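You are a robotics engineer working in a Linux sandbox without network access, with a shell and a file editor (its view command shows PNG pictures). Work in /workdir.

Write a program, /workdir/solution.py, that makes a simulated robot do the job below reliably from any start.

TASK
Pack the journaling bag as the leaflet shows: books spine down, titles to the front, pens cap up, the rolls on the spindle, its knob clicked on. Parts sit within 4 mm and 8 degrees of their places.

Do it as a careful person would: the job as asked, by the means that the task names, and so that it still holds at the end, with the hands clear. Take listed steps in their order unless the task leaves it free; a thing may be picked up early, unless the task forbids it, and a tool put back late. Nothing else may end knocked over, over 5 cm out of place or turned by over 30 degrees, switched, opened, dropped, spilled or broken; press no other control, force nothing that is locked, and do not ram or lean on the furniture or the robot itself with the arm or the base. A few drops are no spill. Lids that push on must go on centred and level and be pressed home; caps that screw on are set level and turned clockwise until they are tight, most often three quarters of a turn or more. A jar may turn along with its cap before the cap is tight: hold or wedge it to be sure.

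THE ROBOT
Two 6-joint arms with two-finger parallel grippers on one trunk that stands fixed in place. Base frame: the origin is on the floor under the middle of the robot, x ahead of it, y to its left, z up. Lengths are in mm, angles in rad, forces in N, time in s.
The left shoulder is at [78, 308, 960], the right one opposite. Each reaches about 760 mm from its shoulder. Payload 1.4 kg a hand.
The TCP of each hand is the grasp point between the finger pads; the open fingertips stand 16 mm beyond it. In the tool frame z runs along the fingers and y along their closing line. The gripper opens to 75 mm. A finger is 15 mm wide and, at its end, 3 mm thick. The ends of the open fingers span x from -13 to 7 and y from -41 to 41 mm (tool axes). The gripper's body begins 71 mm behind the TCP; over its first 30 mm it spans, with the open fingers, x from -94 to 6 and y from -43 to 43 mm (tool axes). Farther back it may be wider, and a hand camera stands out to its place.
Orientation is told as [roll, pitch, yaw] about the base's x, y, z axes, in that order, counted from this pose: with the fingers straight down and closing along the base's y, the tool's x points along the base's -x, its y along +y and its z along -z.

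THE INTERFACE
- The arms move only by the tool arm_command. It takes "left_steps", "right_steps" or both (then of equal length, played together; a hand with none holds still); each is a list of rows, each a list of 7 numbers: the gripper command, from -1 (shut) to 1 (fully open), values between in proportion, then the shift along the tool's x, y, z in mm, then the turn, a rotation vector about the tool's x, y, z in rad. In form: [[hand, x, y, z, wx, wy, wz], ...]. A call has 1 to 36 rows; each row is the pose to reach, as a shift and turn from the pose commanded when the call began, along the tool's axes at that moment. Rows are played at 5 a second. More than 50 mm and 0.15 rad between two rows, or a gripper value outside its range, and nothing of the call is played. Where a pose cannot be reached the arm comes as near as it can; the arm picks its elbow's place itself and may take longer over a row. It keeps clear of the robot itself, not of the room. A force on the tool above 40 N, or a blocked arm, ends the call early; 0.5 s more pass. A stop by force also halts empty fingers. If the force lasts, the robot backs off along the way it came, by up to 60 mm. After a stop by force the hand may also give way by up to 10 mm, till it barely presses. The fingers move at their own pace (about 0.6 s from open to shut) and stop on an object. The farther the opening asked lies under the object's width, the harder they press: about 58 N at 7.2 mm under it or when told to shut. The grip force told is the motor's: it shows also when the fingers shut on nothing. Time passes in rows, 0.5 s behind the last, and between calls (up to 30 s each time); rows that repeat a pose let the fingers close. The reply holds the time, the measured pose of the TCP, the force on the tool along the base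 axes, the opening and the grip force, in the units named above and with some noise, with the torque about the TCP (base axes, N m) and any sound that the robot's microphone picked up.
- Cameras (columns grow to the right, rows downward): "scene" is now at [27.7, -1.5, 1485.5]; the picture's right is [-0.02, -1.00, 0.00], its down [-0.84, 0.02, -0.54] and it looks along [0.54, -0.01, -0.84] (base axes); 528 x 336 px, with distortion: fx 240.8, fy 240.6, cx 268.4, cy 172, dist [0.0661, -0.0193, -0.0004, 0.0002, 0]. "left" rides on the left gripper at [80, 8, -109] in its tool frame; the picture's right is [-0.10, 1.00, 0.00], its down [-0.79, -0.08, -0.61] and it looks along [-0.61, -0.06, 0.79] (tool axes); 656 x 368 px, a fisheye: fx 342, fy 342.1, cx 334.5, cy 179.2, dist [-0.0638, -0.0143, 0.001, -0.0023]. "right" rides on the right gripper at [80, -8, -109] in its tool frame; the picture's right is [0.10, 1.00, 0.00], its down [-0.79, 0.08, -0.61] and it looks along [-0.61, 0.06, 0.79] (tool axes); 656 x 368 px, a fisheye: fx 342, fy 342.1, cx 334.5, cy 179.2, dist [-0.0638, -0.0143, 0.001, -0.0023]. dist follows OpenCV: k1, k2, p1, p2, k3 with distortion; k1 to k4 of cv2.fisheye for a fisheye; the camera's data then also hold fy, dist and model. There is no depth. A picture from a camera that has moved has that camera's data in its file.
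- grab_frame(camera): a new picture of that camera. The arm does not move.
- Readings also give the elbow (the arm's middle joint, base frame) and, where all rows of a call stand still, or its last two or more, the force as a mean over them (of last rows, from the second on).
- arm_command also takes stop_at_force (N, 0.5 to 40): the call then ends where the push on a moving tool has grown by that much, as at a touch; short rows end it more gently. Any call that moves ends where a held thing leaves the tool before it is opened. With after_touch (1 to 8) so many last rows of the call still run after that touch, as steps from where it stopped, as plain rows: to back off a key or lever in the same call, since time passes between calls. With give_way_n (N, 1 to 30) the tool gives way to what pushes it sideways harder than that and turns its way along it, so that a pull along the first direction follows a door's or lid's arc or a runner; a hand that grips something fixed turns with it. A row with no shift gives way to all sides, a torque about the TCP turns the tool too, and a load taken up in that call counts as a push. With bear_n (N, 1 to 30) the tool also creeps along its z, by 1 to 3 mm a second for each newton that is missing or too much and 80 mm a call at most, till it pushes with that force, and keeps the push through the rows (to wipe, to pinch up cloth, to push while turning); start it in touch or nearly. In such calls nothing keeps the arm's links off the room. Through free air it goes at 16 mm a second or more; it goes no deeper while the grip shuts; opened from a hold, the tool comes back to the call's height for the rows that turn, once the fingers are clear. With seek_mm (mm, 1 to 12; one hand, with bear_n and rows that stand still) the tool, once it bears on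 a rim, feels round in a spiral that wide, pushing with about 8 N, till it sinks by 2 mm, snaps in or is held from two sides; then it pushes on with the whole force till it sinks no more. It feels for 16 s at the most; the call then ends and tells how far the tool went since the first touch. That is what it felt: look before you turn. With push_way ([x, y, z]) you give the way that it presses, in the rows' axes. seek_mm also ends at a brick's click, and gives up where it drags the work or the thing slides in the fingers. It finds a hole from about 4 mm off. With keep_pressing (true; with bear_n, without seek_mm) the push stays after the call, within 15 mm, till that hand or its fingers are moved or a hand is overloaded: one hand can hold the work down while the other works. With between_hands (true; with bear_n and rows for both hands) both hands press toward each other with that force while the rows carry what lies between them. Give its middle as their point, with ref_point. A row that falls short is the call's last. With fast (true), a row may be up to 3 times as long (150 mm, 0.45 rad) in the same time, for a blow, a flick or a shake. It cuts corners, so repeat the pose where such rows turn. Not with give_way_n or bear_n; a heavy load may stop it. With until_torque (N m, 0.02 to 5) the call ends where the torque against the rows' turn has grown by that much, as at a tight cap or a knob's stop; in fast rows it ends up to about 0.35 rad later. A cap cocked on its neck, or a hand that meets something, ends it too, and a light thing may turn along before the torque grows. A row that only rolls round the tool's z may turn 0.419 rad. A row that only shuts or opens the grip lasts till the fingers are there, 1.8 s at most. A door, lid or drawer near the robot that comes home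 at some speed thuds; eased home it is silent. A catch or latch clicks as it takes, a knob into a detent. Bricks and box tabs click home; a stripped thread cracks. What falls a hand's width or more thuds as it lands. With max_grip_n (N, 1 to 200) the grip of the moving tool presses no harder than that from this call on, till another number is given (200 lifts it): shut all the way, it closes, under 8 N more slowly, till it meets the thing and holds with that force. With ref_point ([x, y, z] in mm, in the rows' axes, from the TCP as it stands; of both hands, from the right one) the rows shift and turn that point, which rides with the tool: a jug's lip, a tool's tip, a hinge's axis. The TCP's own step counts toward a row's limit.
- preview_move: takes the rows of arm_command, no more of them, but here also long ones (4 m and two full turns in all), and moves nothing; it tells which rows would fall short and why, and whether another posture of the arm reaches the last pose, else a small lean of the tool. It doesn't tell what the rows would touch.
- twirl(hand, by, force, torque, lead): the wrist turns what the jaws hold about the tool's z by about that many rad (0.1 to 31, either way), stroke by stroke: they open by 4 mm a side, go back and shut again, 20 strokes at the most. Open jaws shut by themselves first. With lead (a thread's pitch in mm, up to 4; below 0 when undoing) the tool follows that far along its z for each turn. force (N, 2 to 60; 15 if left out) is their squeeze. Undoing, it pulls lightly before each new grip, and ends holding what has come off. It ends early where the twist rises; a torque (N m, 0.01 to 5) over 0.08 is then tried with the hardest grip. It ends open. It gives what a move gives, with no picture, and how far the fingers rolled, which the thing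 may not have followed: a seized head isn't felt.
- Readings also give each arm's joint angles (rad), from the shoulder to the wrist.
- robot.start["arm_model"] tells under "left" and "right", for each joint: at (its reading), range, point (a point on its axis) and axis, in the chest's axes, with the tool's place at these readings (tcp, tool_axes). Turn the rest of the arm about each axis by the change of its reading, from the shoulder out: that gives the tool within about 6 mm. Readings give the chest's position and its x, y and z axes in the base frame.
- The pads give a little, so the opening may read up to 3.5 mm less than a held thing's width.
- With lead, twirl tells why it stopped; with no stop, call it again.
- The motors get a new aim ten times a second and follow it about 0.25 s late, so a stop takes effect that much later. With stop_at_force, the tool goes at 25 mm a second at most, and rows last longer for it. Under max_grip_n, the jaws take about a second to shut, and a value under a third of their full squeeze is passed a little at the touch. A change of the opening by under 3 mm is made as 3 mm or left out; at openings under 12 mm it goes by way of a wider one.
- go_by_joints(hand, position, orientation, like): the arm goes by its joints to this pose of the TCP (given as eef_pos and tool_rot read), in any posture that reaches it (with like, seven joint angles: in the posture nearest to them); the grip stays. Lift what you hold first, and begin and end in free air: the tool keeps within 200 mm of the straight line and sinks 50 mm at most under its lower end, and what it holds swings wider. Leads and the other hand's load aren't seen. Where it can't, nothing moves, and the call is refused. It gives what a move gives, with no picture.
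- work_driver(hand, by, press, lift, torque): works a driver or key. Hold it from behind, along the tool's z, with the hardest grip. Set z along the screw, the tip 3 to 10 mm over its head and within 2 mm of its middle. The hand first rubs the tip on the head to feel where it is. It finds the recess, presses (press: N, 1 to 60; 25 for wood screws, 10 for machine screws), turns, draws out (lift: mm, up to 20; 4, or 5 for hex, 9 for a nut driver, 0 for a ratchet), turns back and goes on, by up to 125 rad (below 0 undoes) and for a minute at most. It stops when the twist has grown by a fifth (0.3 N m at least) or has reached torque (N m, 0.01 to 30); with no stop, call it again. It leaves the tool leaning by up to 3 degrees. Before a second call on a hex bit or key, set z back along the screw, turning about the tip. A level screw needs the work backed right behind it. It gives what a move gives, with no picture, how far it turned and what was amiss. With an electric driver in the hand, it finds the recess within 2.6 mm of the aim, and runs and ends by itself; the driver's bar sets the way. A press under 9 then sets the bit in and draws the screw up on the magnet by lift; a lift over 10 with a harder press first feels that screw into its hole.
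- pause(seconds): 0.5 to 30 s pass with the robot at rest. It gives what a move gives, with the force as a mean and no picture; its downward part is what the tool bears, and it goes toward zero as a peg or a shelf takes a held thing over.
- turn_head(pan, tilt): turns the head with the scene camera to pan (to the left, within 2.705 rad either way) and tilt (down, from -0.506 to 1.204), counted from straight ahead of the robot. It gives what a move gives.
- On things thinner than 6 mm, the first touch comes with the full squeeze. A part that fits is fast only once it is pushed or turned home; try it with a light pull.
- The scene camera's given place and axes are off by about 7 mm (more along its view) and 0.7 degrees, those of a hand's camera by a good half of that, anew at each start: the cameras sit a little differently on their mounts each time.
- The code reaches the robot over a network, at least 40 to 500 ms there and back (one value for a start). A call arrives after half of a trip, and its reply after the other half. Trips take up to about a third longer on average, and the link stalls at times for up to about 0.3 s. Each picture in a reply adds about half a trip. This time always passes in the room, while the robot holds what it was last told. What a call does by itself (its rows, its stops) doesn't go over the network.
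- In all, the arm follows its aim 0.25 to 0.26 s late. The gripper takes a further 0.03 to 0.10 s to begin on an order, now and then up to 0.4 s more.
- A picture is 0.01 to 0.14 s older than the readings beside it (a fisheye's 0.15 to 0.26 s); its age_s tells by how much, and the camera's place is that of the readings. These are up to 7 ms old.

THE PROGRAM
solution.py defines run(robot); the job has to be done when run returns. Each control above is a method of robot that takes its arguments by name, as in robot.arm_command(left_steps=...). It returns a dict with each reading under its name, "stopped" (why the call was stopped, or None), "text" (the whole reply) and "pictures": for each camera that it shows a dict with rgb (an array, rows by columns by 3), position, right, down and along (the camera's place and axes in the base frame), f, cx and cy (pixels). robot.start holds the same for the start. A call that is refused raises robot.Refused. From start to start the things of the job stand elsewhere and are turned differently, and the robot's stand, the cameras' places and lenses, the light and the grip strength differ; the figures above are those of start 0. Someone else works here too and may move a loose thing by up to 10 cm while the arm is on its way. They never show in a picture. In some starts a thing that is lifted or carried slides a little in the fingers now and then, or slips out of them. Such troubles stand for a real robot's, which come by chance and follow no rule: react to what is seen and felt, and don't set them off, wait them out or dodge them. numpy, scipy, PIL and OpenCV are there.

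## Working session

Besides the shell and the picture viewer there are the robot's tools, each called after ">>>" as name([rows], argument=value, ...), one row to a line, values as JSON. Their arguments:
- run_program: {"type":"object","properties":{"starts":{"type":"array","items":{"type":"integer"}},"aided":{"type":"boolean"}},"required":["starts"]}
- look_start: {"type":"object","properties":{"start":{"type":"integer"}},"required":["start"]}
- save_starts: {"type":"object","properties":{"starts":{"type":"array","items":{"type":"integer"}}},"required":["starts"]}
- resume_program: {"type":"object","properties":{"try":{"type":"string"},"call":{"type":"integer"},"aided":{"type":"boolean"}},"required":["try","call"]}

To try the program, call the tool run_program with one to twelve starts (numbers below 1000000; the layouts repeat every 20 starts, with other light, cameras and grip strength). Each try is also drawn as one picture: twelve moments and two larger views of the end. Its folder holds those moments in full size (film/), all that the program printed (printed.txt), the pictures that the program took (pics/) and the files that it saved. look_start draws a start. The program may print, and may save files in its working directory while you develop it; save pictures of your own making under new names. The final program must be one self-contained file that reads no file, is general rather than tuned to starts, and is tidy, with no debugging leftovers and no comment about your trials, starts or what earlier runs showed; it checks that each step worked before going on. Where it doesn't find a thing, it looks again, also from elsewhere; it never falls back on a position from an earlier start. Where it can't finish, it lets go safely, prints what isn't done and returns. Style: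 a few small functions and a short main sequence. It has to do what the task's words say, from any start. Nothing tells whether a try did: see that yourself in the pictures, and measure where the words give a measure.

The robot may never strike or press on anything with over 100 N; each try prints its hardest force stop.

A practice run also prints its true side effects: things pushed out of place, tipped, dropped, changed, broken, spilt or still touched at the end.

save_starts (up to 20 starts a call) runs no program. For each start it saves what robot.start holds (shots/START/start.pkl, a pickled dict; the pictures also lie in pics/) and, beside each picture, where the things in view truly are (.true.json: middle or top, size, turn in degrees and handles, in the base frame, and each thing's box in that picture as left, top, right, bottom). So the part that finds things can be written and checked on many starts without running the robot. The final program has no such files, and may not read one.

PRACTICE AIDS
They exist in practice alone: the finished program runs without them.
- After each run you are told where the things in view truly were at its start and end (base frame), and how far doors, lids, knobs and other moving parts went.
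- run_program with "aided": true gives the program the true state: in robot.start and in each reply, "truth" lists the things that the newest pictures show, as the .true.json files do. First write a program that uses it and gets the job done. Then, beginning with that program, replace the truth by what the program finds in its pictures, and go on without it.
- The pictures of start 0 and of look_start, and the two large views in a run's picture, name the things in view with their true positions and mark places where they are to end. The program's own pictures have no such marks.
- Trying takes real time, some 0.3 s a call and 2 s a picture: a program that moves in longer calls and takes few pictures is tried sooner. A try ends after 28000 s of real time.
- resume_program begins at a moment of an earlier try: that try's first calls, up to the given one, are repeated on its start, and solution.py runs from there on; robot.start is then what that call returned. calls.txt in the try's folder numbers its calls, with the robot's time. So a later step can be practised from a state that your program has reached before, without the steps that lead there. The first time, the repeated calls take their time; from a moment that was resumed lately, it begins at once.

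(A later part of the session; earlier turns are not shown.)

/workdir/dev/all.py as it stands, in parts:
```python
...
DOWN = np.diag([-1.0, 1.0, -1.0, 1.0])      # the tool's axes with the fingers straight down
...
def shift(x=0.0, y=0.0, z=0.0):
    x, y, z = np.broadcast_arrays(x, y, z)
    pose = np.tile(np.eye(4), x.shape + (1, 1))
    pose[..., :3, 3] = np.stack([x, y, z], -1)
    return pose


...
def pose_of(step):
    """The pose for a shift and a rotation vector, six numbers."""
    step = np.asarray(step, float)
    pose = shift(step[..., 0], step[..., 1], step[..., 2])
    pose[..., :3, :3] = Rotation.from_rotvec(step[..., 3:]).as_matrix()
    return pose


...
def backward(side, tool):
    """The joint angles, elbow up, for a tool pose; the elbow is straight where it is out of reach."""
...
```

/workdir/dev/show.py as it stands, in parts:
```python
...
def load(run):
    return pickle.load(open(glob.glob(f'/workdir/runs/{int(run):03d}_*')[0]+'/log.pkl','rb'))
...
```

```bash
cd /workdir; cat runs/010_start13/printed.txt | head -95; cd dev; python show.py 10 3 1 24 26 31 34 101 103 107 110 143 170 173 181
```

```text
[4] head bag:0.55/818/2.0 rack:0.41/145/2.3 block:0.45/221/1.8
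[22] checkpoint cal
[22] ==== ticket album left 0.5 w10 [-2.1  0.  73.7] [ 0.3 -0.  -1. ]
[25] look l bag:0.48/835/2.9 rack:0.25/577/4.6 ticket:0.44/622/1.9
[27] look l bag:0.30/254/1.2 rack:0.24/444/1.5 ticket:0.42/805/2.1
[31] put cost [0.1] gap 0 opening 9.1
[33] look l bag:0.42/2446/1.2 block:0.31/68/0.5 ticket:0.43/736/2.0
[33] above xyz [ 1.5 -1.4 71. ] deg [-0.  -0.8 -0.5] F [-4.   2.9 -1.6]
[34] hover xyz [ 0.7 -3.1 49.1] deg [-0.6  0.3 -0.2] F [ 3.3 -1.6  0.2]
[35] settled xyz [ 0.  -2.6 48.3] deg [-0.5  0.3 -0.3] F [ 1.4  0.5 -0.8]
[36] look l bag:0.45/2883/2.0 ticket:0.43/767/0.3
[36] seen xyz [ 0.8 -3.6 47.4] deg [-0.8  0.4 -0.4] F [ 1.4  0.5 -0.8]
[36] checkpoint ticket album
[38] settled xyz [-0.1  0.5 53.5] deg [ 0.2 -0.   0.1] F [-2.3  0.9 -0.9]
[39] pushed xyz [ 0.7 -0.3 33.7] deg [ 0.   0.1 -0.1] F [ 1.1 -0.8 -0.4]
[40] down xyz [ 1.1 -0.4  6.2] deg [ 0.3  0.2 -0.1] F [ 2.6 -1.4  6. ]
[41] look l bag:0.43/3437/0.8 ticket:0.40/642/0.2
[44] look l bag:0.44/2912/1.8 block:0.42/79/0.6 ticket:0.50/611/0.7
[44] left xyz [-0.6 -0.1  6.8] deg [-0.6  1.8  0. ] F 
[44] ==== pocket diary left 3.0 w12 [-3.1  0.  90.4] [ 0.4 -0.  -0.9]
[46] look l bag:0.43/1001/1.0 rack:0.21/600/0.7 block:0.34/101/1.0 pocket:0.37/637/1.7
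[48] look l bag:0.34/392/0.5 rack:0.29/705/1.6 pocket:0.31/865/0.6
[50] put cost [2.1] gap 22 opening 11.4
[52] look l bag:0.41/1455/1.0 block:0.40/85/0.4 pocket:0.36/750/1.2
[52] above xyz [ -0.6  -1.5 120.4] deg [ 4.1 -2.1 -0.2] F [-1.7  0.9 -2.3]
[53] hover xyz [-0.8 -2.8 50.7] deg [-0.5  0.4  0.2] F [ 1.6 -0.9 -0.5]
[54] settled xyz [ 0.3 -0.6 52.7] deg [-0.1  0.2 -0.1] F [-2.7  1.6 -1.3]
[55] look l bag:0.41/2275/1.4 pocket:0.40/743/0.4
[55] seen xyz [ 1.  -1.2 52.6] deg [-0.5  0.1 -0.1] F [-2.7  1.6 -1.3]
[55] checkpoint pocket diary
[57] settled xyz [ 1.7  1.8 60. ] deg [ 0.8 -0.5 -0. ] F [-1.1  1.1 -2. ]
[58] pushed xyz [-1.  -1.2 28.6] deg [-0.5  0.4 -0. ] F [ 4.2 -3.4  0.1]
[59] down xyz [-0.9 -1.2 15.1] deg [-0.5  0.5 -0. ] F [ 3.5 -2.1 -1. ]
[60] look l bag:0.39/2755/0.6 pocket:0.39/686/0.1
[63] look l bag:0.39/2167/1.1 block:0.45/61/0.3 pocket:0.37/510/0.6
[63] left xyz [-0.7 -1.2  5.7] deg [-0.4  0.7  0. ] F 
[63] ==== eraser right 0.8 w22 [-0.  -2.1 53.7] [ 0.   0.3 -1. ]
[66] look r bag:0.42/1500/2.7 block:0.51/1064/1.7 eraser:0.59/222/0.4
[68] look r bag:0.37/1052/1.1 block:0.44/1222/0.6 eraser:0.55/264/0.5
[72] put cost [0.1] gap 0 opening 18.6
[74] look r bag:0.39/2768/2.6 rack:0.12/608/1.9 block:0.28/101/0.2 eraser:0.35/212/1.7
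[74] above xyz [ 3.1  2.9 70.7] deg [ 1.2 -0.2 -0. ] F [-2.4 -2.8 -1.3]
[75] hover xyz [ 0.3 -0.3 24.8] deg [-0.2 -0.1  0.1] F [4.7 5.1 0.6]
[76] settled xyz [ 0.3  0.7 24.6] deg [ 0.1 -0.1  0.1] F [-1.1 -0.6 -0.8]
[77] look r bag:0.33/2911/2.3 rack:0.07/768/0.7 eraser:0.40/157/0.4
[77] seen xyz [-0.3 -2.2 25.4] deg [ 0.2 -0.1  0.3] F [-1.1 -0.6 -0.8]
[77] checkpoint eraser
[79] settled xyz [-1.5 -0.9 27.3] deg [ 0.1 -0.   0.3] F [0.8 0.2 0.3]
[80] pushed xyz [ 0.8 -1.5 18.5] deg [0.1 0.2 0. ] F [-0.4  1.8  5.8]
[81] look r bag:0.35/2842/1.1 rack:0.08/739/1.0 eraser:0.44/135/0.5
[81] contact xyz [ 0.9 -1.3 19.6] deg [ 0.3  0.2 -0.1] F [-0.4  1.8  5.8]
[83] settled xyz [ 0.9  1.1 24.1] deg [-0.1  0.1 -0.2] F [ 0.5  0.7 -0.1]
[84] pushed xyz [ 0.4  0.1 18.7] deg [0.2 0.7 0.1] F [-1.5 -0.1  4.3]
[85] look r bag:0.35/2870/1.0 rack:0.07/737/1.0 eraser:0.38/145/0.3
[85] contact xyz [ 0.5 -0.2 19.5] deg [ 0.1  0.6 -0. ] F [-1.5 -0.1  4.3]
[88] settled xyz [ 0.2 -0.6 24.9] deg [-0.1  0.  -0.1] F [ 1.2  0.5 -0.8]
[89] pushed xyz [-0.5 -0.3  5.1] deg [-0.1  0.1 -0.1] F [-0.2  0.4  0.3]
[90] down xyz [-1.1  0.  -2.1] deg [-0.   0.2 -0. ] F [1.4 1.7 5. ]
[91] look r bag:0.38/2586/1.8 rack:0.08/795/0.7 eraser:0.39/63/0.2
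[94] look r bag:0.35/2974/0.5 rack:0.32/688/0.3 eraser:0.35/158/1.9
[94] left xyz [-0.8 -0.6 -1.6] deg [ 1.4 -0.4 -0.3] F 
[94] ==== paste stick right 0.3 w20 [-1.  -0.3 78.9] [ 0.1  0.  -1. ]
[96] look r bag:0.35/1086/1.4 block:0.48/1104/1.8 paste :0.55/164/0.5
[98] look r bag:0.39/632/2.8 block:0.42/1177/0.8 paste :0.44/256/0.7
[101] put cost [0.] gap 0 opening 18.6
[103] look r bag:0.31/2359/3.2 paste :0.30/233/2.4
[103] above xyz [ 1.3  0.7 79. ] deg [ 0.1 -0.1 -0.5] F [1.1 0.4 0.9]
[104] hover xyz [ 0.3  0.5 38.5] deg [ 0.   0.1 -0.3] F [ 0.3 -0.5  0.2]
[105] settled xyz [ 1.2  0.4 34.9] deg [ 0.  -0.1 -0.2] F [-0.5 -0.2 -1.4]
[106] look r bag:0.38/2579/3.8 paste :0.31/227/2.4
[106] seen xyz [-3.4 -0.7 35.4] deg [ 0.2  0.4 -0.3] F [-0.5 -0.2 -1.4]
[106] checkpoint paste stick
[108] settled xyz [-0.8 -1.9 34. ] deg [-0.2 -0.1  0.4] F [-0.1 -0.2 -0.4]
[109] pushed xyz [-1.4  2.  25.5] deg [ 0.2  0.3 -0.3] F [1.4 1.3 5.7]
[110] look r bag:0.37/2543/0.8 paste :0.42/206/0.4
[110] contact xyz [ 0.6  1.7 25.8] deg [ 0.4  0.2 -0.4] F [1.4 1.3 5.7]
[112] settled xyz [ 1.3  1.1 34.8] deg [ 0.1  0.1 -0.2] F [ 0.3  0.3 -0.1]
[113] pushed xyz [-0.3  0.7 26. ] deg [0.2 0.1 0. ] F [2.  1.  5.5]
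[114] look r bag:0.38/2567/1.1 paste :0.40/201/0.3
[114] contact xyz [ 1.7  0.5 26.2] deg [ 0.4 -0.1 -0.1] F [2.  1.  5.5]
[117] settled xyz [-0.8  0.6 35.9] deg [0.1 0.1 0. ] F [-1.2 -0.8  0.2]
[118] pushed xyz [-1.9  1.  26.3] deg [ 0.1  0.3 -0. ] F [1.2 1.8 7.9]
[119] look r bag:0.37/2564/0.6 paste :0.39/239/0.2
[119] contact xyz [-0.3  0.5 26.2] deg [ 0.3  0.1 -0. ] F [1.2 1.8 7.9]
[122] settled xyz [ 3.  -0.6 33.8] deg [-0.3 -0.3 -0.2] F [-1.6 -0.9 -1.3]
[123] pushed xyz [-2.7  3.  26.4] deg [ 0.7  0.5 -0.1] F [1.6 2.2 6.4]
[124] look r bag:0.38/2587/0.6 paste :0.42/224/0.1
[124] contact xyz [-1.5  2.1 26.7] deg [ 0.7  0.4 -0.1] F [1.6 2.2 6.4]
[126] down xyz [-1.5  4.  24.6] deg [ 1.7 -0.1  0.3] F [-0.5  2.9 14.8]
[127] look r bag:0.40/2594/2.0 paste :0.43/219/0.1
[130] look r bag:0.36/2667/3.0 paste :0.12/168/3.6
[130] left xyz [0. 0. 0.] deg [-0.  0.  0.] F 
[130] ==== ruler right 0.1 w4 [  0.   0. 144.] [-0. -0. -1.]
[132] look r bag:0.31/1236/2.3 block:0.51/673/2.3 ruler:0.49/136/0.2
[134] look r bag:0.33/686/1.0 block:0.50/850/1.2 ruler:0.42/246/0.3Traceback (most recent call last):
  File "/workdir/dev/show.py", line 17, in <module>
    try: v,o=outlines(D,c)
             ~~~~~~~~^^^^^
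  File "/workdir/dev/show.py", line 10, in outlines
    s=shot(D,call); v=View(picture(D,call),s['camera']); hands=[(gripper_shape(a,round(w,1)),p) for a,w,p in s['arms']]
  File "/workdir/dev/show.py", line 8, in shot
    def shot(D,call): return [s for s in D['shots'] if s['call']==call][-1]
                             ~~~~~~~~~~~~~~~~~~~~~~~~~~~~~~~~~~~~~~~~~~^^^^
IndexError: list index out of range

During handling of the above exception, another exception occurred:

Traceback (most recent call last):
  File "/workdir/dev/show.py", line 18, in <module>
    except IndexError: p=picture(D,c); v,o=View(p,given_pose(p)),[]
                         ~~~~~~~^^^^^
  File "/workdir/dev/show.py", line 7, in picture
    p=dict(list(D['log'][call-1-D.get('first',0)][2]['pictures'].values())[0]); p['rgb']=cv2.imdecode(p['rgb'],1); return p
           ~~~~~~~~~~~~~~~~~~~~~~~~~~~~~~~~~~~~~~~~~~~~~~~~~~~~~~~~~~~~~~~^^^
IndexError: list index out of range
```

View /workdir/runs/010_start13/film.png

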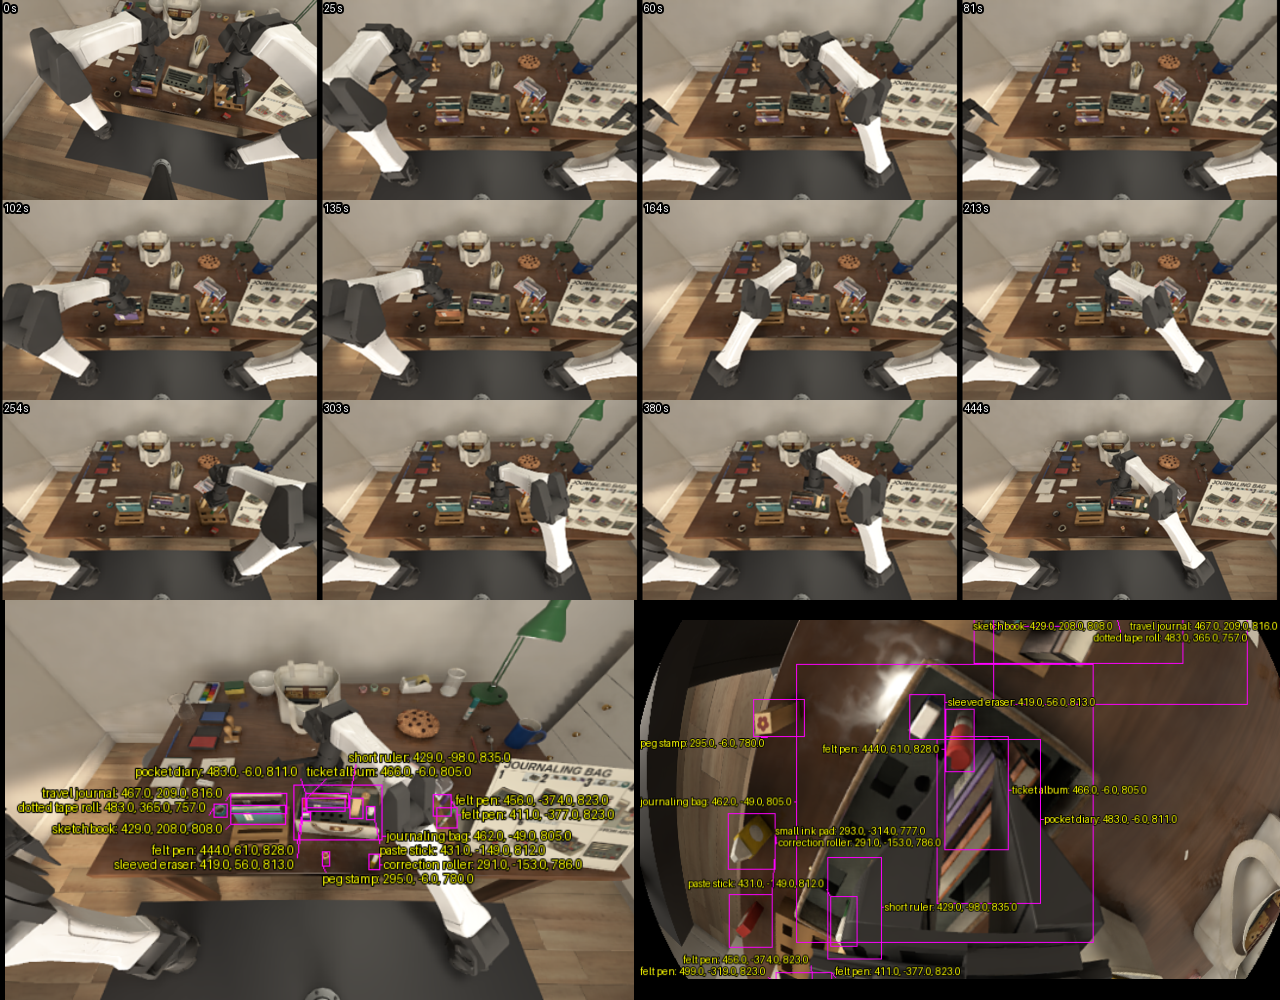

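```bash
cd /workdir/dev; export OMP_NUM_THREADS=1 OPENBLAS_NUM_THREADS=1; python show.py 10 3 1 25 27 33 36 74 77 103 106 143 170 173 181; cat > t.py <<'E'
from show import *
D=load(10); np.set_printoptions(precision=1)
def rd(st,h):
    p=shift(*st[h+'_eef_pos']); p[:3,:3]=Rotation.from_euler('xyz',st[h+'_tool_rot']).as_matrix(); return p@DOWN
C={h:rd(D['start'],h) for h in('left','right')}; t=0
for i,(n,kw,r) in enumerate(D['log']):
    if n!='arm_command': continue
    h=[k for k in kw if 'steps' in k][0][:-6]; rows=np.array(kw[h+'_steps']); C[h]=C[h]@pose_of(rows[-1,1:]); s=1 if h=='right' else -1
    q=backward(s,rd(r,h)); e=(q-backward(s,C[h]))*1e3
    print(i+1,h[0],len(rows),f"{r['time_s']-t:.1f}",'q',q.round(2).tolist(),'e',e.round().astype(int),(rd(r,h)-C[h])[:3,3],r['text'][:150] if not r['text'].startswith('time') else ''); t=r['time_s']
E
python t.py | awk 'NR<45 || NR>100'
```

```text
1 l 17 4.3 q [-1.01, 0.05, 1.57, 1.49, 1.58, -0.01] e [  7   8   1 -13   6  10] [ 2.9  2.5 -2.5] 
2 r 16 4.0 q [-1.01, 0.05, 1.56, 1.5, 1.58, -0.02] e [ 5  8 -9 -1  5  4] [ 1.9 -2.   0.1] 
5 l 19 16.8 q [-0.03, 0.41, 1.15, 1.46, 1.61, -0.76] e [ 0 -9  6  4 -6 10] [-2.8 -1.2  1.7] 
6 l 18 4.3 q [0.85, 0.7, 0.8, 1.44, 1.64, -1.42] e [ -3 -18  14   0  -6   9] [-2.2  2.8  3.7] 
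8 l 27 7.5 q [0.85, 0.61, 1.0, 1.23, 1.83, 0.81] e [  0  15  -1   4 -11 -12] [-1.5 -0.4 -6.8] 
10 l 13 4.3 q [0.07, 0.31, 1.35, 1.35, 1.38, -0.25] e [ 4 12 -6 -8 11  6] [ 3.5  0.  -2.8] 
12 l 20 5.7 q [0.53, 0.73, 0.8, 1.4, 1.19, -1.33] e [ -4 -16  17  -8   8   8] [0.3 3.7 2.8] 
14 l 34 8.1 q [-0.98, 0.06, 1.55, 1.5, 1.59, 0.03] e [ 5 12 -9 -7 -8 -5] [ 4.3  2.4 -1. ] 
15 r 22 5.3 q [0.58, 0.68, 0.79, 1.46, 1.59, 0.06] e [ -2   4 -19  10  -2   1] [1. 0. 3.] 
17 r 15 5.2 q [0.34, 0.56, 1.04, 1.36, 1.17, -1.18] e [ 3 13 -3  2  9  6] [ 0.4  0.1 -4.9] 
19 r 16 4.6 q [-0.22, 0.38, 1.26, 1.41, 1.35, -0.56] e [  6  19 -12   0  -6  -9] [ 3.9  2.  -3.3] 
21 r 15 4.4 q [0.81, 0.62, 0.94, 1.44, 1.97, 1.32] e [ -3  -4  -3   4 -10  -5] [-0.7 -0.5  2.3] 
23 r 24 6.9 q [-1.03, 0.15, 1.47, 1.49, 1.55, -0.02] e [  4  13 -11  -3   6   4] [ 2.1 -3.  -1.1] 
24 l 30 6.8 q [0.29, 0.2, 2.0, 0.87, 1.32, -1.21] e [ -3 -12   1   2  13   9] [0.7 2.8 3.2] 
26 l 7 2.8 q [0.28, 0.29, 2.1, 0.7, 1.31, -1.24] e [-1 -9 -9  8  6  3] [2.8 0.7 4.3] 
28 l 13 4.2 q [0.3, 0.29, 2.09, 0.69, 1.33, -1.22] e [-3  5  0  1  1  1] [-0.5  1.5 -1.6] 
29 l 13 3.3 q [0.3, 0.28, 2.1, 0.69, 1.33, -1.23] e [-2  4  4 -2  3 -2] [-0.7  1.4 -1.8] 
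30 l 3 1.5 q [0.31, 0.28, 2.1, 0.69, 1.34, -1.22] e [-1  4  4 -1  4 -2] [-1.4  1.5 -2. ] 
31 l 8 2.3 q [0.3, 0.2, 2.0, 0.87, 1.34, -1.22] e [ 2 16  9 -3  4  4] [-3.7  1.1 -6.9] 
32 l 16 4.2 q [0.63, 1.07, 0.48, 1.46, 1.32, -1.04] e [ -6 -39  66 -33  -5  -8] [0.5 2.7 2.4] 
34 l 6 2.6 q [0.64, 1.07, 0.58, 1.38, 1.34, -1.03] e [-4 22  2  6 -7 -6] [ -1.9   2.6 -11.1] 
35 l 13 3.4 q [0.64, 1.06, 0.58, 1.37, 1.34, -1.03] e [ 0  7  9 -1  0 -3] [-1.7  1.3 -6. ] 
37 l 13 4.1 q [0.63, 1.05, 0.61, 1.35, 1.34, -1.03] e [  1   3  22 -10  -1  -3] [-1.9  0.9 -6.9] 
38 l 13 3.4 q [0.63, 1.04, 0.6, 1.36, 1.34, -1.03] e [ 0 -1 17 -6  1 -2] [-1.5  1.3 -3.8] 
39 l 10 2.7 q [0.63, 1.03, 0.7, 1.28, 1.34, -1.03] e [-1 17  4  3  7  0] [-1.8  3.  -9.4] 
40 l 10 2.7 q [0.64, 1.02, 0.83, 1.15, 1.34, -1.03] e [  0 -13 -25  40  11  -2] [-0.1  2.5 12.6] 
42 l 3 2.6 q [0.64, 1.03, 0.82, 1.16, 1.35, -1.03] e [  0 -12 -30  44  13  -2] [ 0.2  2.7 13.3] 
43 l 7 2.1 q [0.63, 1.02, 0.67, 1.29, 1.34, -1.03] e [  1 -23  17 -16   6   2] [ 1.9 -0.8  7.1] 
45 l 13 4.9 q [0.19, 0.27, 1.84, 0.94, 1.19, -1.29] e [  5 -16  -1   2   8   7] [ 0.2 -0.7  5.1] 
47 l 8 3.1 q [0.19, 0.34, 1.96, 0.75, 1.18, -1.32] e [  4 -10  -8  11  12   6] [1.1 0.3 4.7] 
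49 l 3 2.3 q [0.19, 0.34, 1.96, 0.75, 1.18, -1.32] e [ 5 -7 -7  7 12  6] [1.4 0.1 3.5] 
50 l 8 2.4 q [0.18, 0.28, 1.86, 0.92, 1.18, -1.32] e [ 1 23  7 -1 10  6] [-3.6  1.9 -9.5] 
51 l 14 3.6 q [0.56, 0.97, 0.43, 1.48, 1.19, -1.08] e [ -1  10 -23  21  -4  -8] [-1.3  0.8  0.7] 
53 l 10 3.6 q [0.57, 1.07, 0.5, 1.38, 1.2, -1.07] e [-3  3 18  2 -1 -4] [-2.4  3.1 -6.3] 
54 l 13 3.3 q [0.57, 1.08, 0.48, 1.39, 1.19, -1.07] e [  1  12 -11  14   4  -2] [-1.7  1.  -3.6] 
56 l 13 4.0 q [0.57, 1.07, 0.53, 1.36, 1.2, -1.07] e [ 1 21 -1  5  7  0] [ -1.6   1.5 -10.4] 
57 l 13 3.4 q [0.57, 1.03, 0.54, 1.35, 1.2, -1.07] e [0 1 1 4 4 0] [-0.6  1.3 -0.9] 
58 l 14 3.5 q [0.57, 1.04, 0.65, 1.26, 1.2, -1.07] e [  1  31 -14  16   2  -1] [ -2.6   1.6 -12.2] 
59 l 6 2.0 q [0.57, 1.03, 0.73, 1.2, 1.2, -1.07] e [-1 30 -6  8  5 -1] [ -1.7   3.1 -13.7] 
61 l 3 2.7 q [0.57, 1.03, 0.73, 1.2, 1.2, -1.07] e [-3 31 -4  6  5 -1] [ -1.3   3.7 -14.5] 
62 l 7 2.4 q [0.57, 1.12, 0.31, 1.49, 1.2, -1.07] e [   1   54 -121   65    7    1] [1.4 0.  3.2] 
64 l 32 8.3 q [-0.99, 0.05, 1.56, 1.48, 1.58, 0.03] e [  2  10  -3  -4 -10 -11] [ 2.5  1.2 -1.6] 
65 r 15 3.8 q [0.07, 0.08, 2.16, 0.6, 1.54, 0.04] e [ -7  13 -11   6  -5  -3] [ 1.3 -1.2 -1. ] 
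67 r 8 3.1 q [0.07, 0.19, 2.28, 0.37, 1.54, 0.03] e [ -3  -7 -12  12  -2   0] [ 2.7 -0.4  4.3] 
145 r 13 3.3 q [0.57, 0.67, 1.0, 1.42, 1.54, -0.86] e [ 4 -1  8 -2  3  4] [-1.7  0.7 -1.2] 
146 r 9 2.6 q [0.57, 0.66, 1.06, 1.36, 1.54, -0.86] e [  4   5 -20  22   3   3] [-1.4  0.6  3.2] 
148 r 7 2.7 q [0.56, 0.67, 1.0, 1.42, 1.54, -0.86] e [  6 -23  26 -16   6   7] [-2.   0.4  3. ] 
149 r 13 3.3 q [0.56, 0.68, 0.99, 1.43, 1.54, -0.87] e [ 3  1 -3  5  1 -3] [-0.9  0.8  0.6] 
150 r 13 3.3 q [0.56, 0.68, 1.0, 1.42, 1.54, -0.86] e [ 2  4  2  1 -1 -2] [-1.   0.7 -2.1] 
151 r 9 2.5 q [0.57, 0.65, 1.07, 1.35, 1.54, -0.86] e [ -1   0 -13  15  -5  -2] [-0.7  0.   3.2] 
153 r 8 3.0 q [0.57, 0.68, 0.99, 1.43, 1.54, -0.87] e [  0 -13  13  -8   6   4] [-0.3 -1.3  2.3] 
154 r 13 3.3 q [0.57, 0.68, 1.0, 1.42, 1.54, -0.86] e [ 2  2  5 -1  1  3] [-1.1  0.3 -2. ] 
155 r 13 3.4 q [0.57, 0.68, 1.0, 1.42, 1.54, -0.86] e [ 3 -2 12 -7  3  1] [-1.1  0.1 -2.1] 
156 r 9 2.5 q [0.57, 0.67, 1.08, 1.34, 1.54, -0.86] e [ 3 13  1  0  5  2] [-0.7  0.3 -5.5] 
157 r 10 2.7 q [0.57, 0.67, 1.23, 1.19, 1.54, -0.86] e [ 3 -7 -6  7  3  1] [-0.2  0.8  4.5] 
159 r 3 2.2 q [0.57, 0.67, 1.22, 1.19, 1.54, -0.86] e [ 2 -7 -6  8  1  0] [-0.3  0.5  4.3] 
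160 r 7 2.1 q [0.57, 0.66, 1.06, 1.37, 1.54, -0.86] e [  4  -3  20 -11   1   1] [-2.1  0.5 -3.5] 
162 r 11 5.4 q [0.16, 0.46, 1.5, 1.17, 1.8, -1.45] e [ 6 12 -5  3 -8  3] [ 0.1  3.8 -3.8] 
164 r 7 2.8 q [0.15, 0.5, 1.65, 0.97, 1.81, -1.45] e [  4 -11  -8   4  -7   5] [2.3 3.2 5.4] 
166 r 3 2.2 q [0.15, 0.5, 1.65, 0.97, 1.81, -1.45] e [  4 -10  -7   4  -8   3] [1.8 3.1 4.7] 
167 r 8 2.3 q [0.15, 0.46, 1.53, 1.14, 1.81, -1.45] e [ 7 17  9 -3 -6  5] [-2.3  3.5 -8.9] 
168 r 19 4.8 q [0.35, 0.52, 0.99, 1.45, 1.59, -0.02] e [ -2 -18  20   0   7  -6] [-3.4 -3.7  2. ] 
169 r 19 4.5 q [0.57, 0.83, 0.65, 1.44, 1.27, 1.77] e [ -5  -3 -10   7   8 -14] [ 1.7 -3.   3.1] 
171 r 10 3.5 q [0.58, 1.01, 0.51, 1.42, 1.28, 1.78] e [ -3 -20  19 -72  -7  -5] [11.   6.8  8.4] 
172 r 13 3.3 q [0.58, 1.02, 0.52, 1.43, 1.28, 1.78] e [ -1   9  -2 -47   1  -2] [ 9.2  5.  -2. ] 
174 r 13 4.0 q [0.59, 1.0, 0.54, 1.44, 1.28, 1.79] e [  0  -3  10 -73   3   2] [12.3  7.6  1. ] 
175 r 13 3.4 q [0.59, 1.01, 0.53, 1.45, 1.28, 1.78] e [  1  -4   1 -93   3   1] [16.5 11.3  4.7] 
176 r 14 3.5 q [0.59, 1.01, 0.58, 1.44, 1.28, 1.79] e [ -2 -11   6 -79  -3   0] [14.4  9.   6.2] 
177 r 10 2.8 q [0.59, 0.96, 0.84, 1.23, 1.28, 1.79] e [ -2   7 -15 -76  -4   1] [16.6 10.7  3.3] 
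179 r 3 2.1 q [0.59, 0.96, 0.84, 1.26, 1.28, 1.8] e [ -2   8 -16 -45  -5   5] [11.3  7.2  2.2] 
180 r 7 2.2 q [0.59, 1.02, 0.58, 1.45, 1.3, 1.8] e [  -1  -32   44 -104    8    7] [15.1  8.2  5.5] 
```

View /workdir/v/a.png

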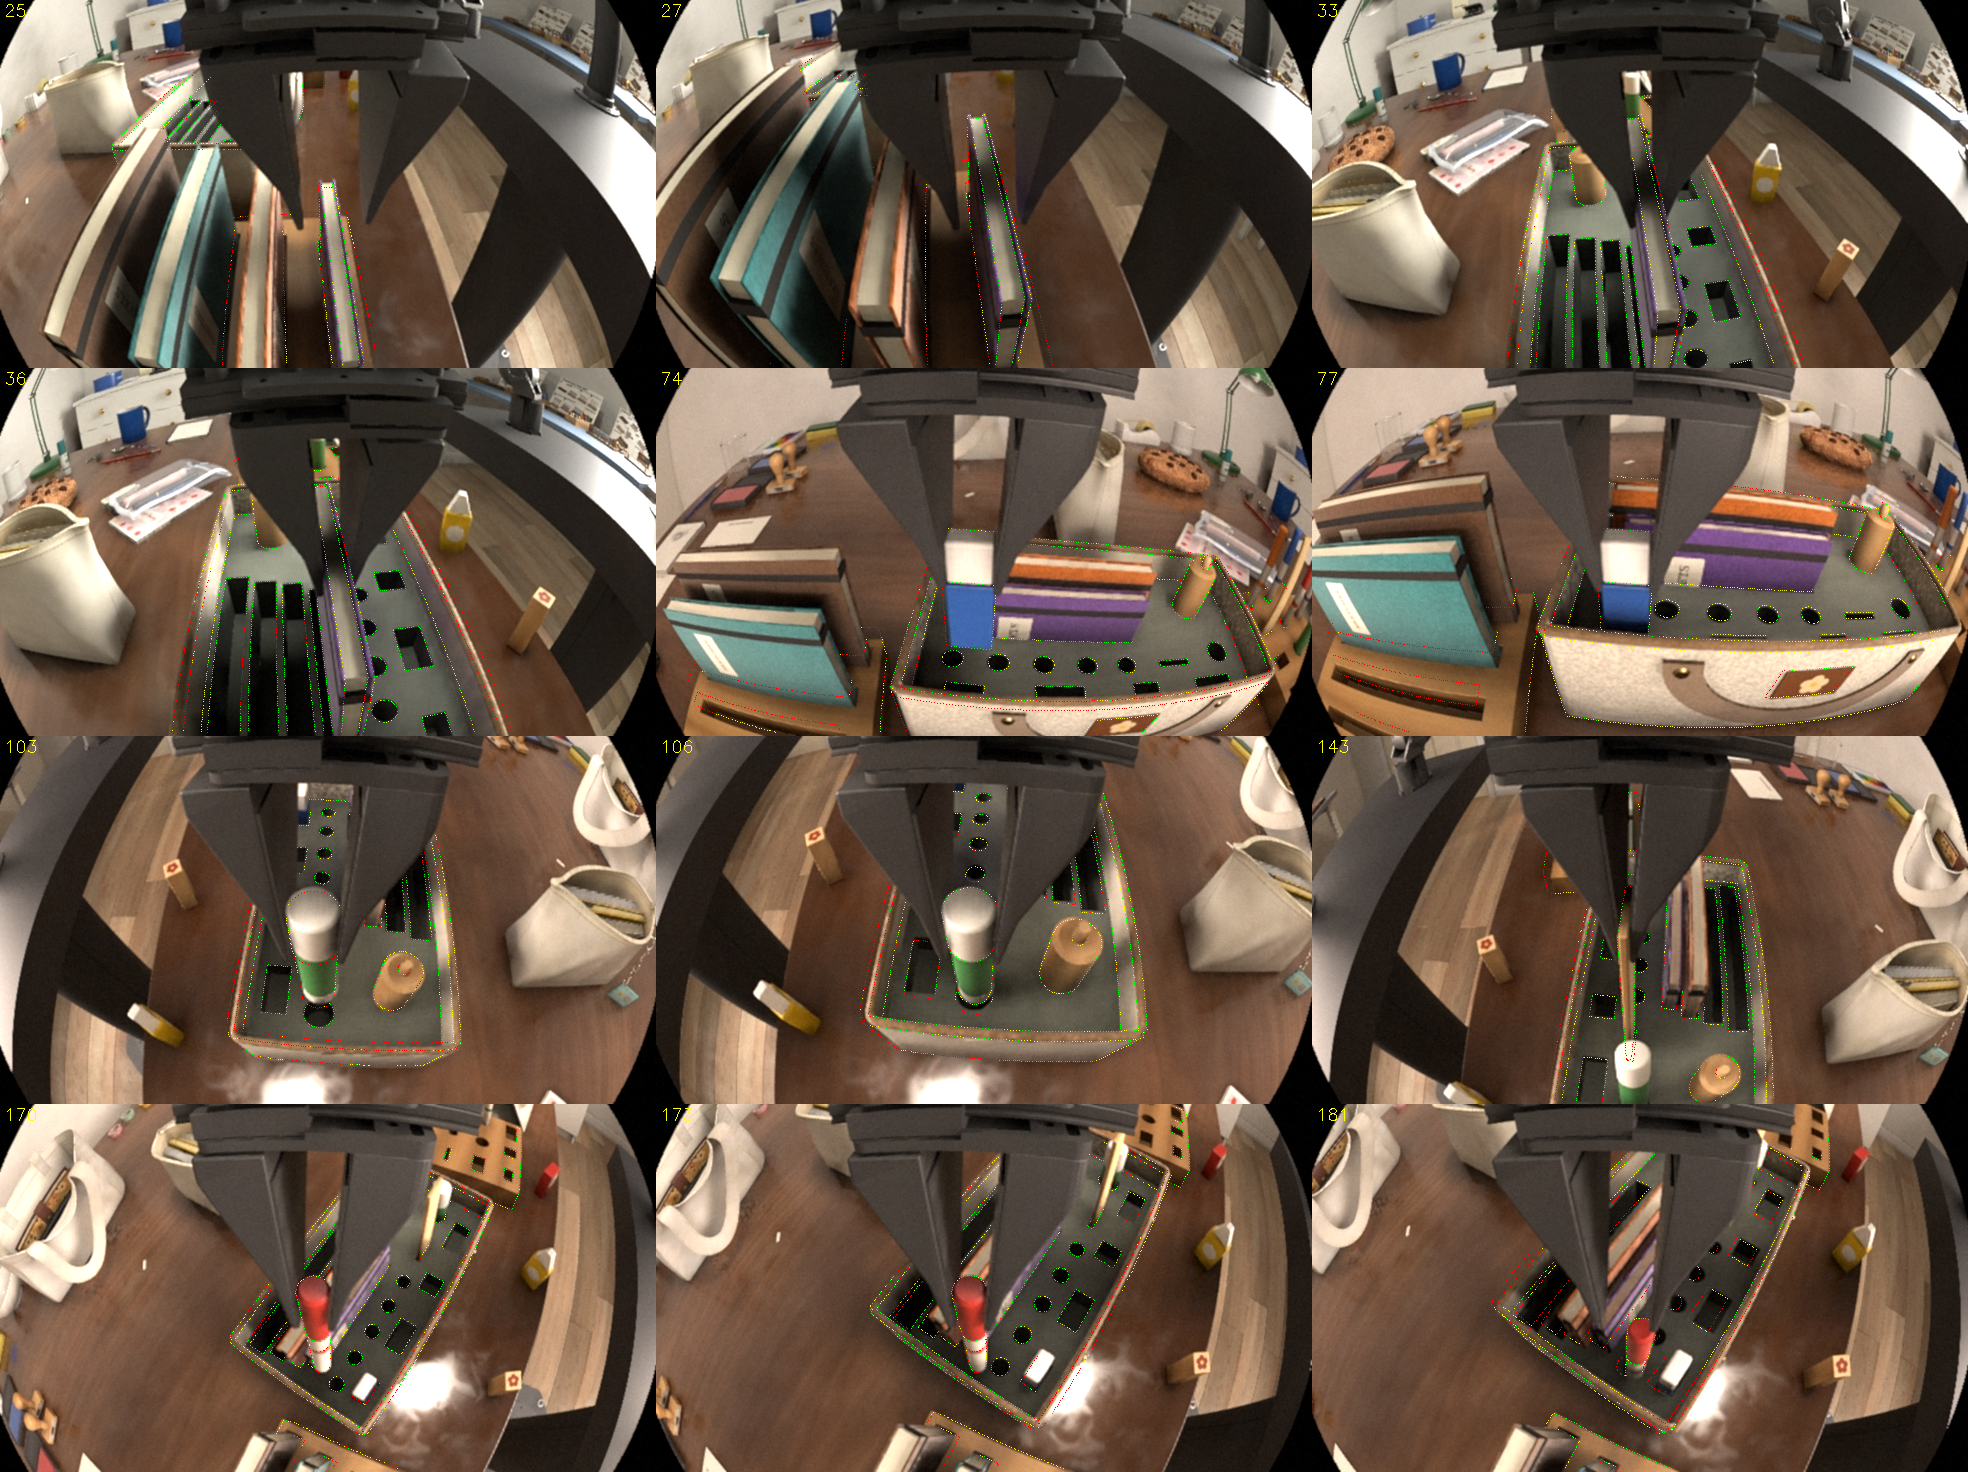

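```bash
cd /workdir; ls; wc -l src/*.py dev/*.py; cat dev/build.sh
```

```text
dev
pics
runs
shots
solution.py
src
start0
v
   117 src/p1_geometry.py
   126 src/p2_solids.py
   123 src/p3_things.py
   151 src/p4_belief.py
   211 src/p5_vision.py
   104 src/p6_arms.py
   176 src/p7_paths.py
   118 src/p8_room.py
    68 src/p9_job.py
  1194 dev/all.py
    92 dev/ba_bag.py
   134 dev/base0.py
    33 dev/e1.py
    35 dev/feas.py
    23 dev/feas2.py
    39 dev/fit_all.py
    31 dev/fit_finger.py
    51 dev/hook.py
    26 dev/lib.py
    10 dev/lm.py
    14 dev/mont.py
    55 dev/replay0.py
    41 dev/shapefit.py
    21 dev/show.py
    10 dev/t.py
    20 dev/t2.py
    14 dev/ws.py
  3037 total
#!/bin/bash
# build.sh [experiment.py] : dev build of solution.py
cd /workdir; cat src/p[0-9]*.py dev/hook.py ${1:+dev/$1} > solution.py; python -c "compile(open('solution.py').read(),'s','exec')"
```

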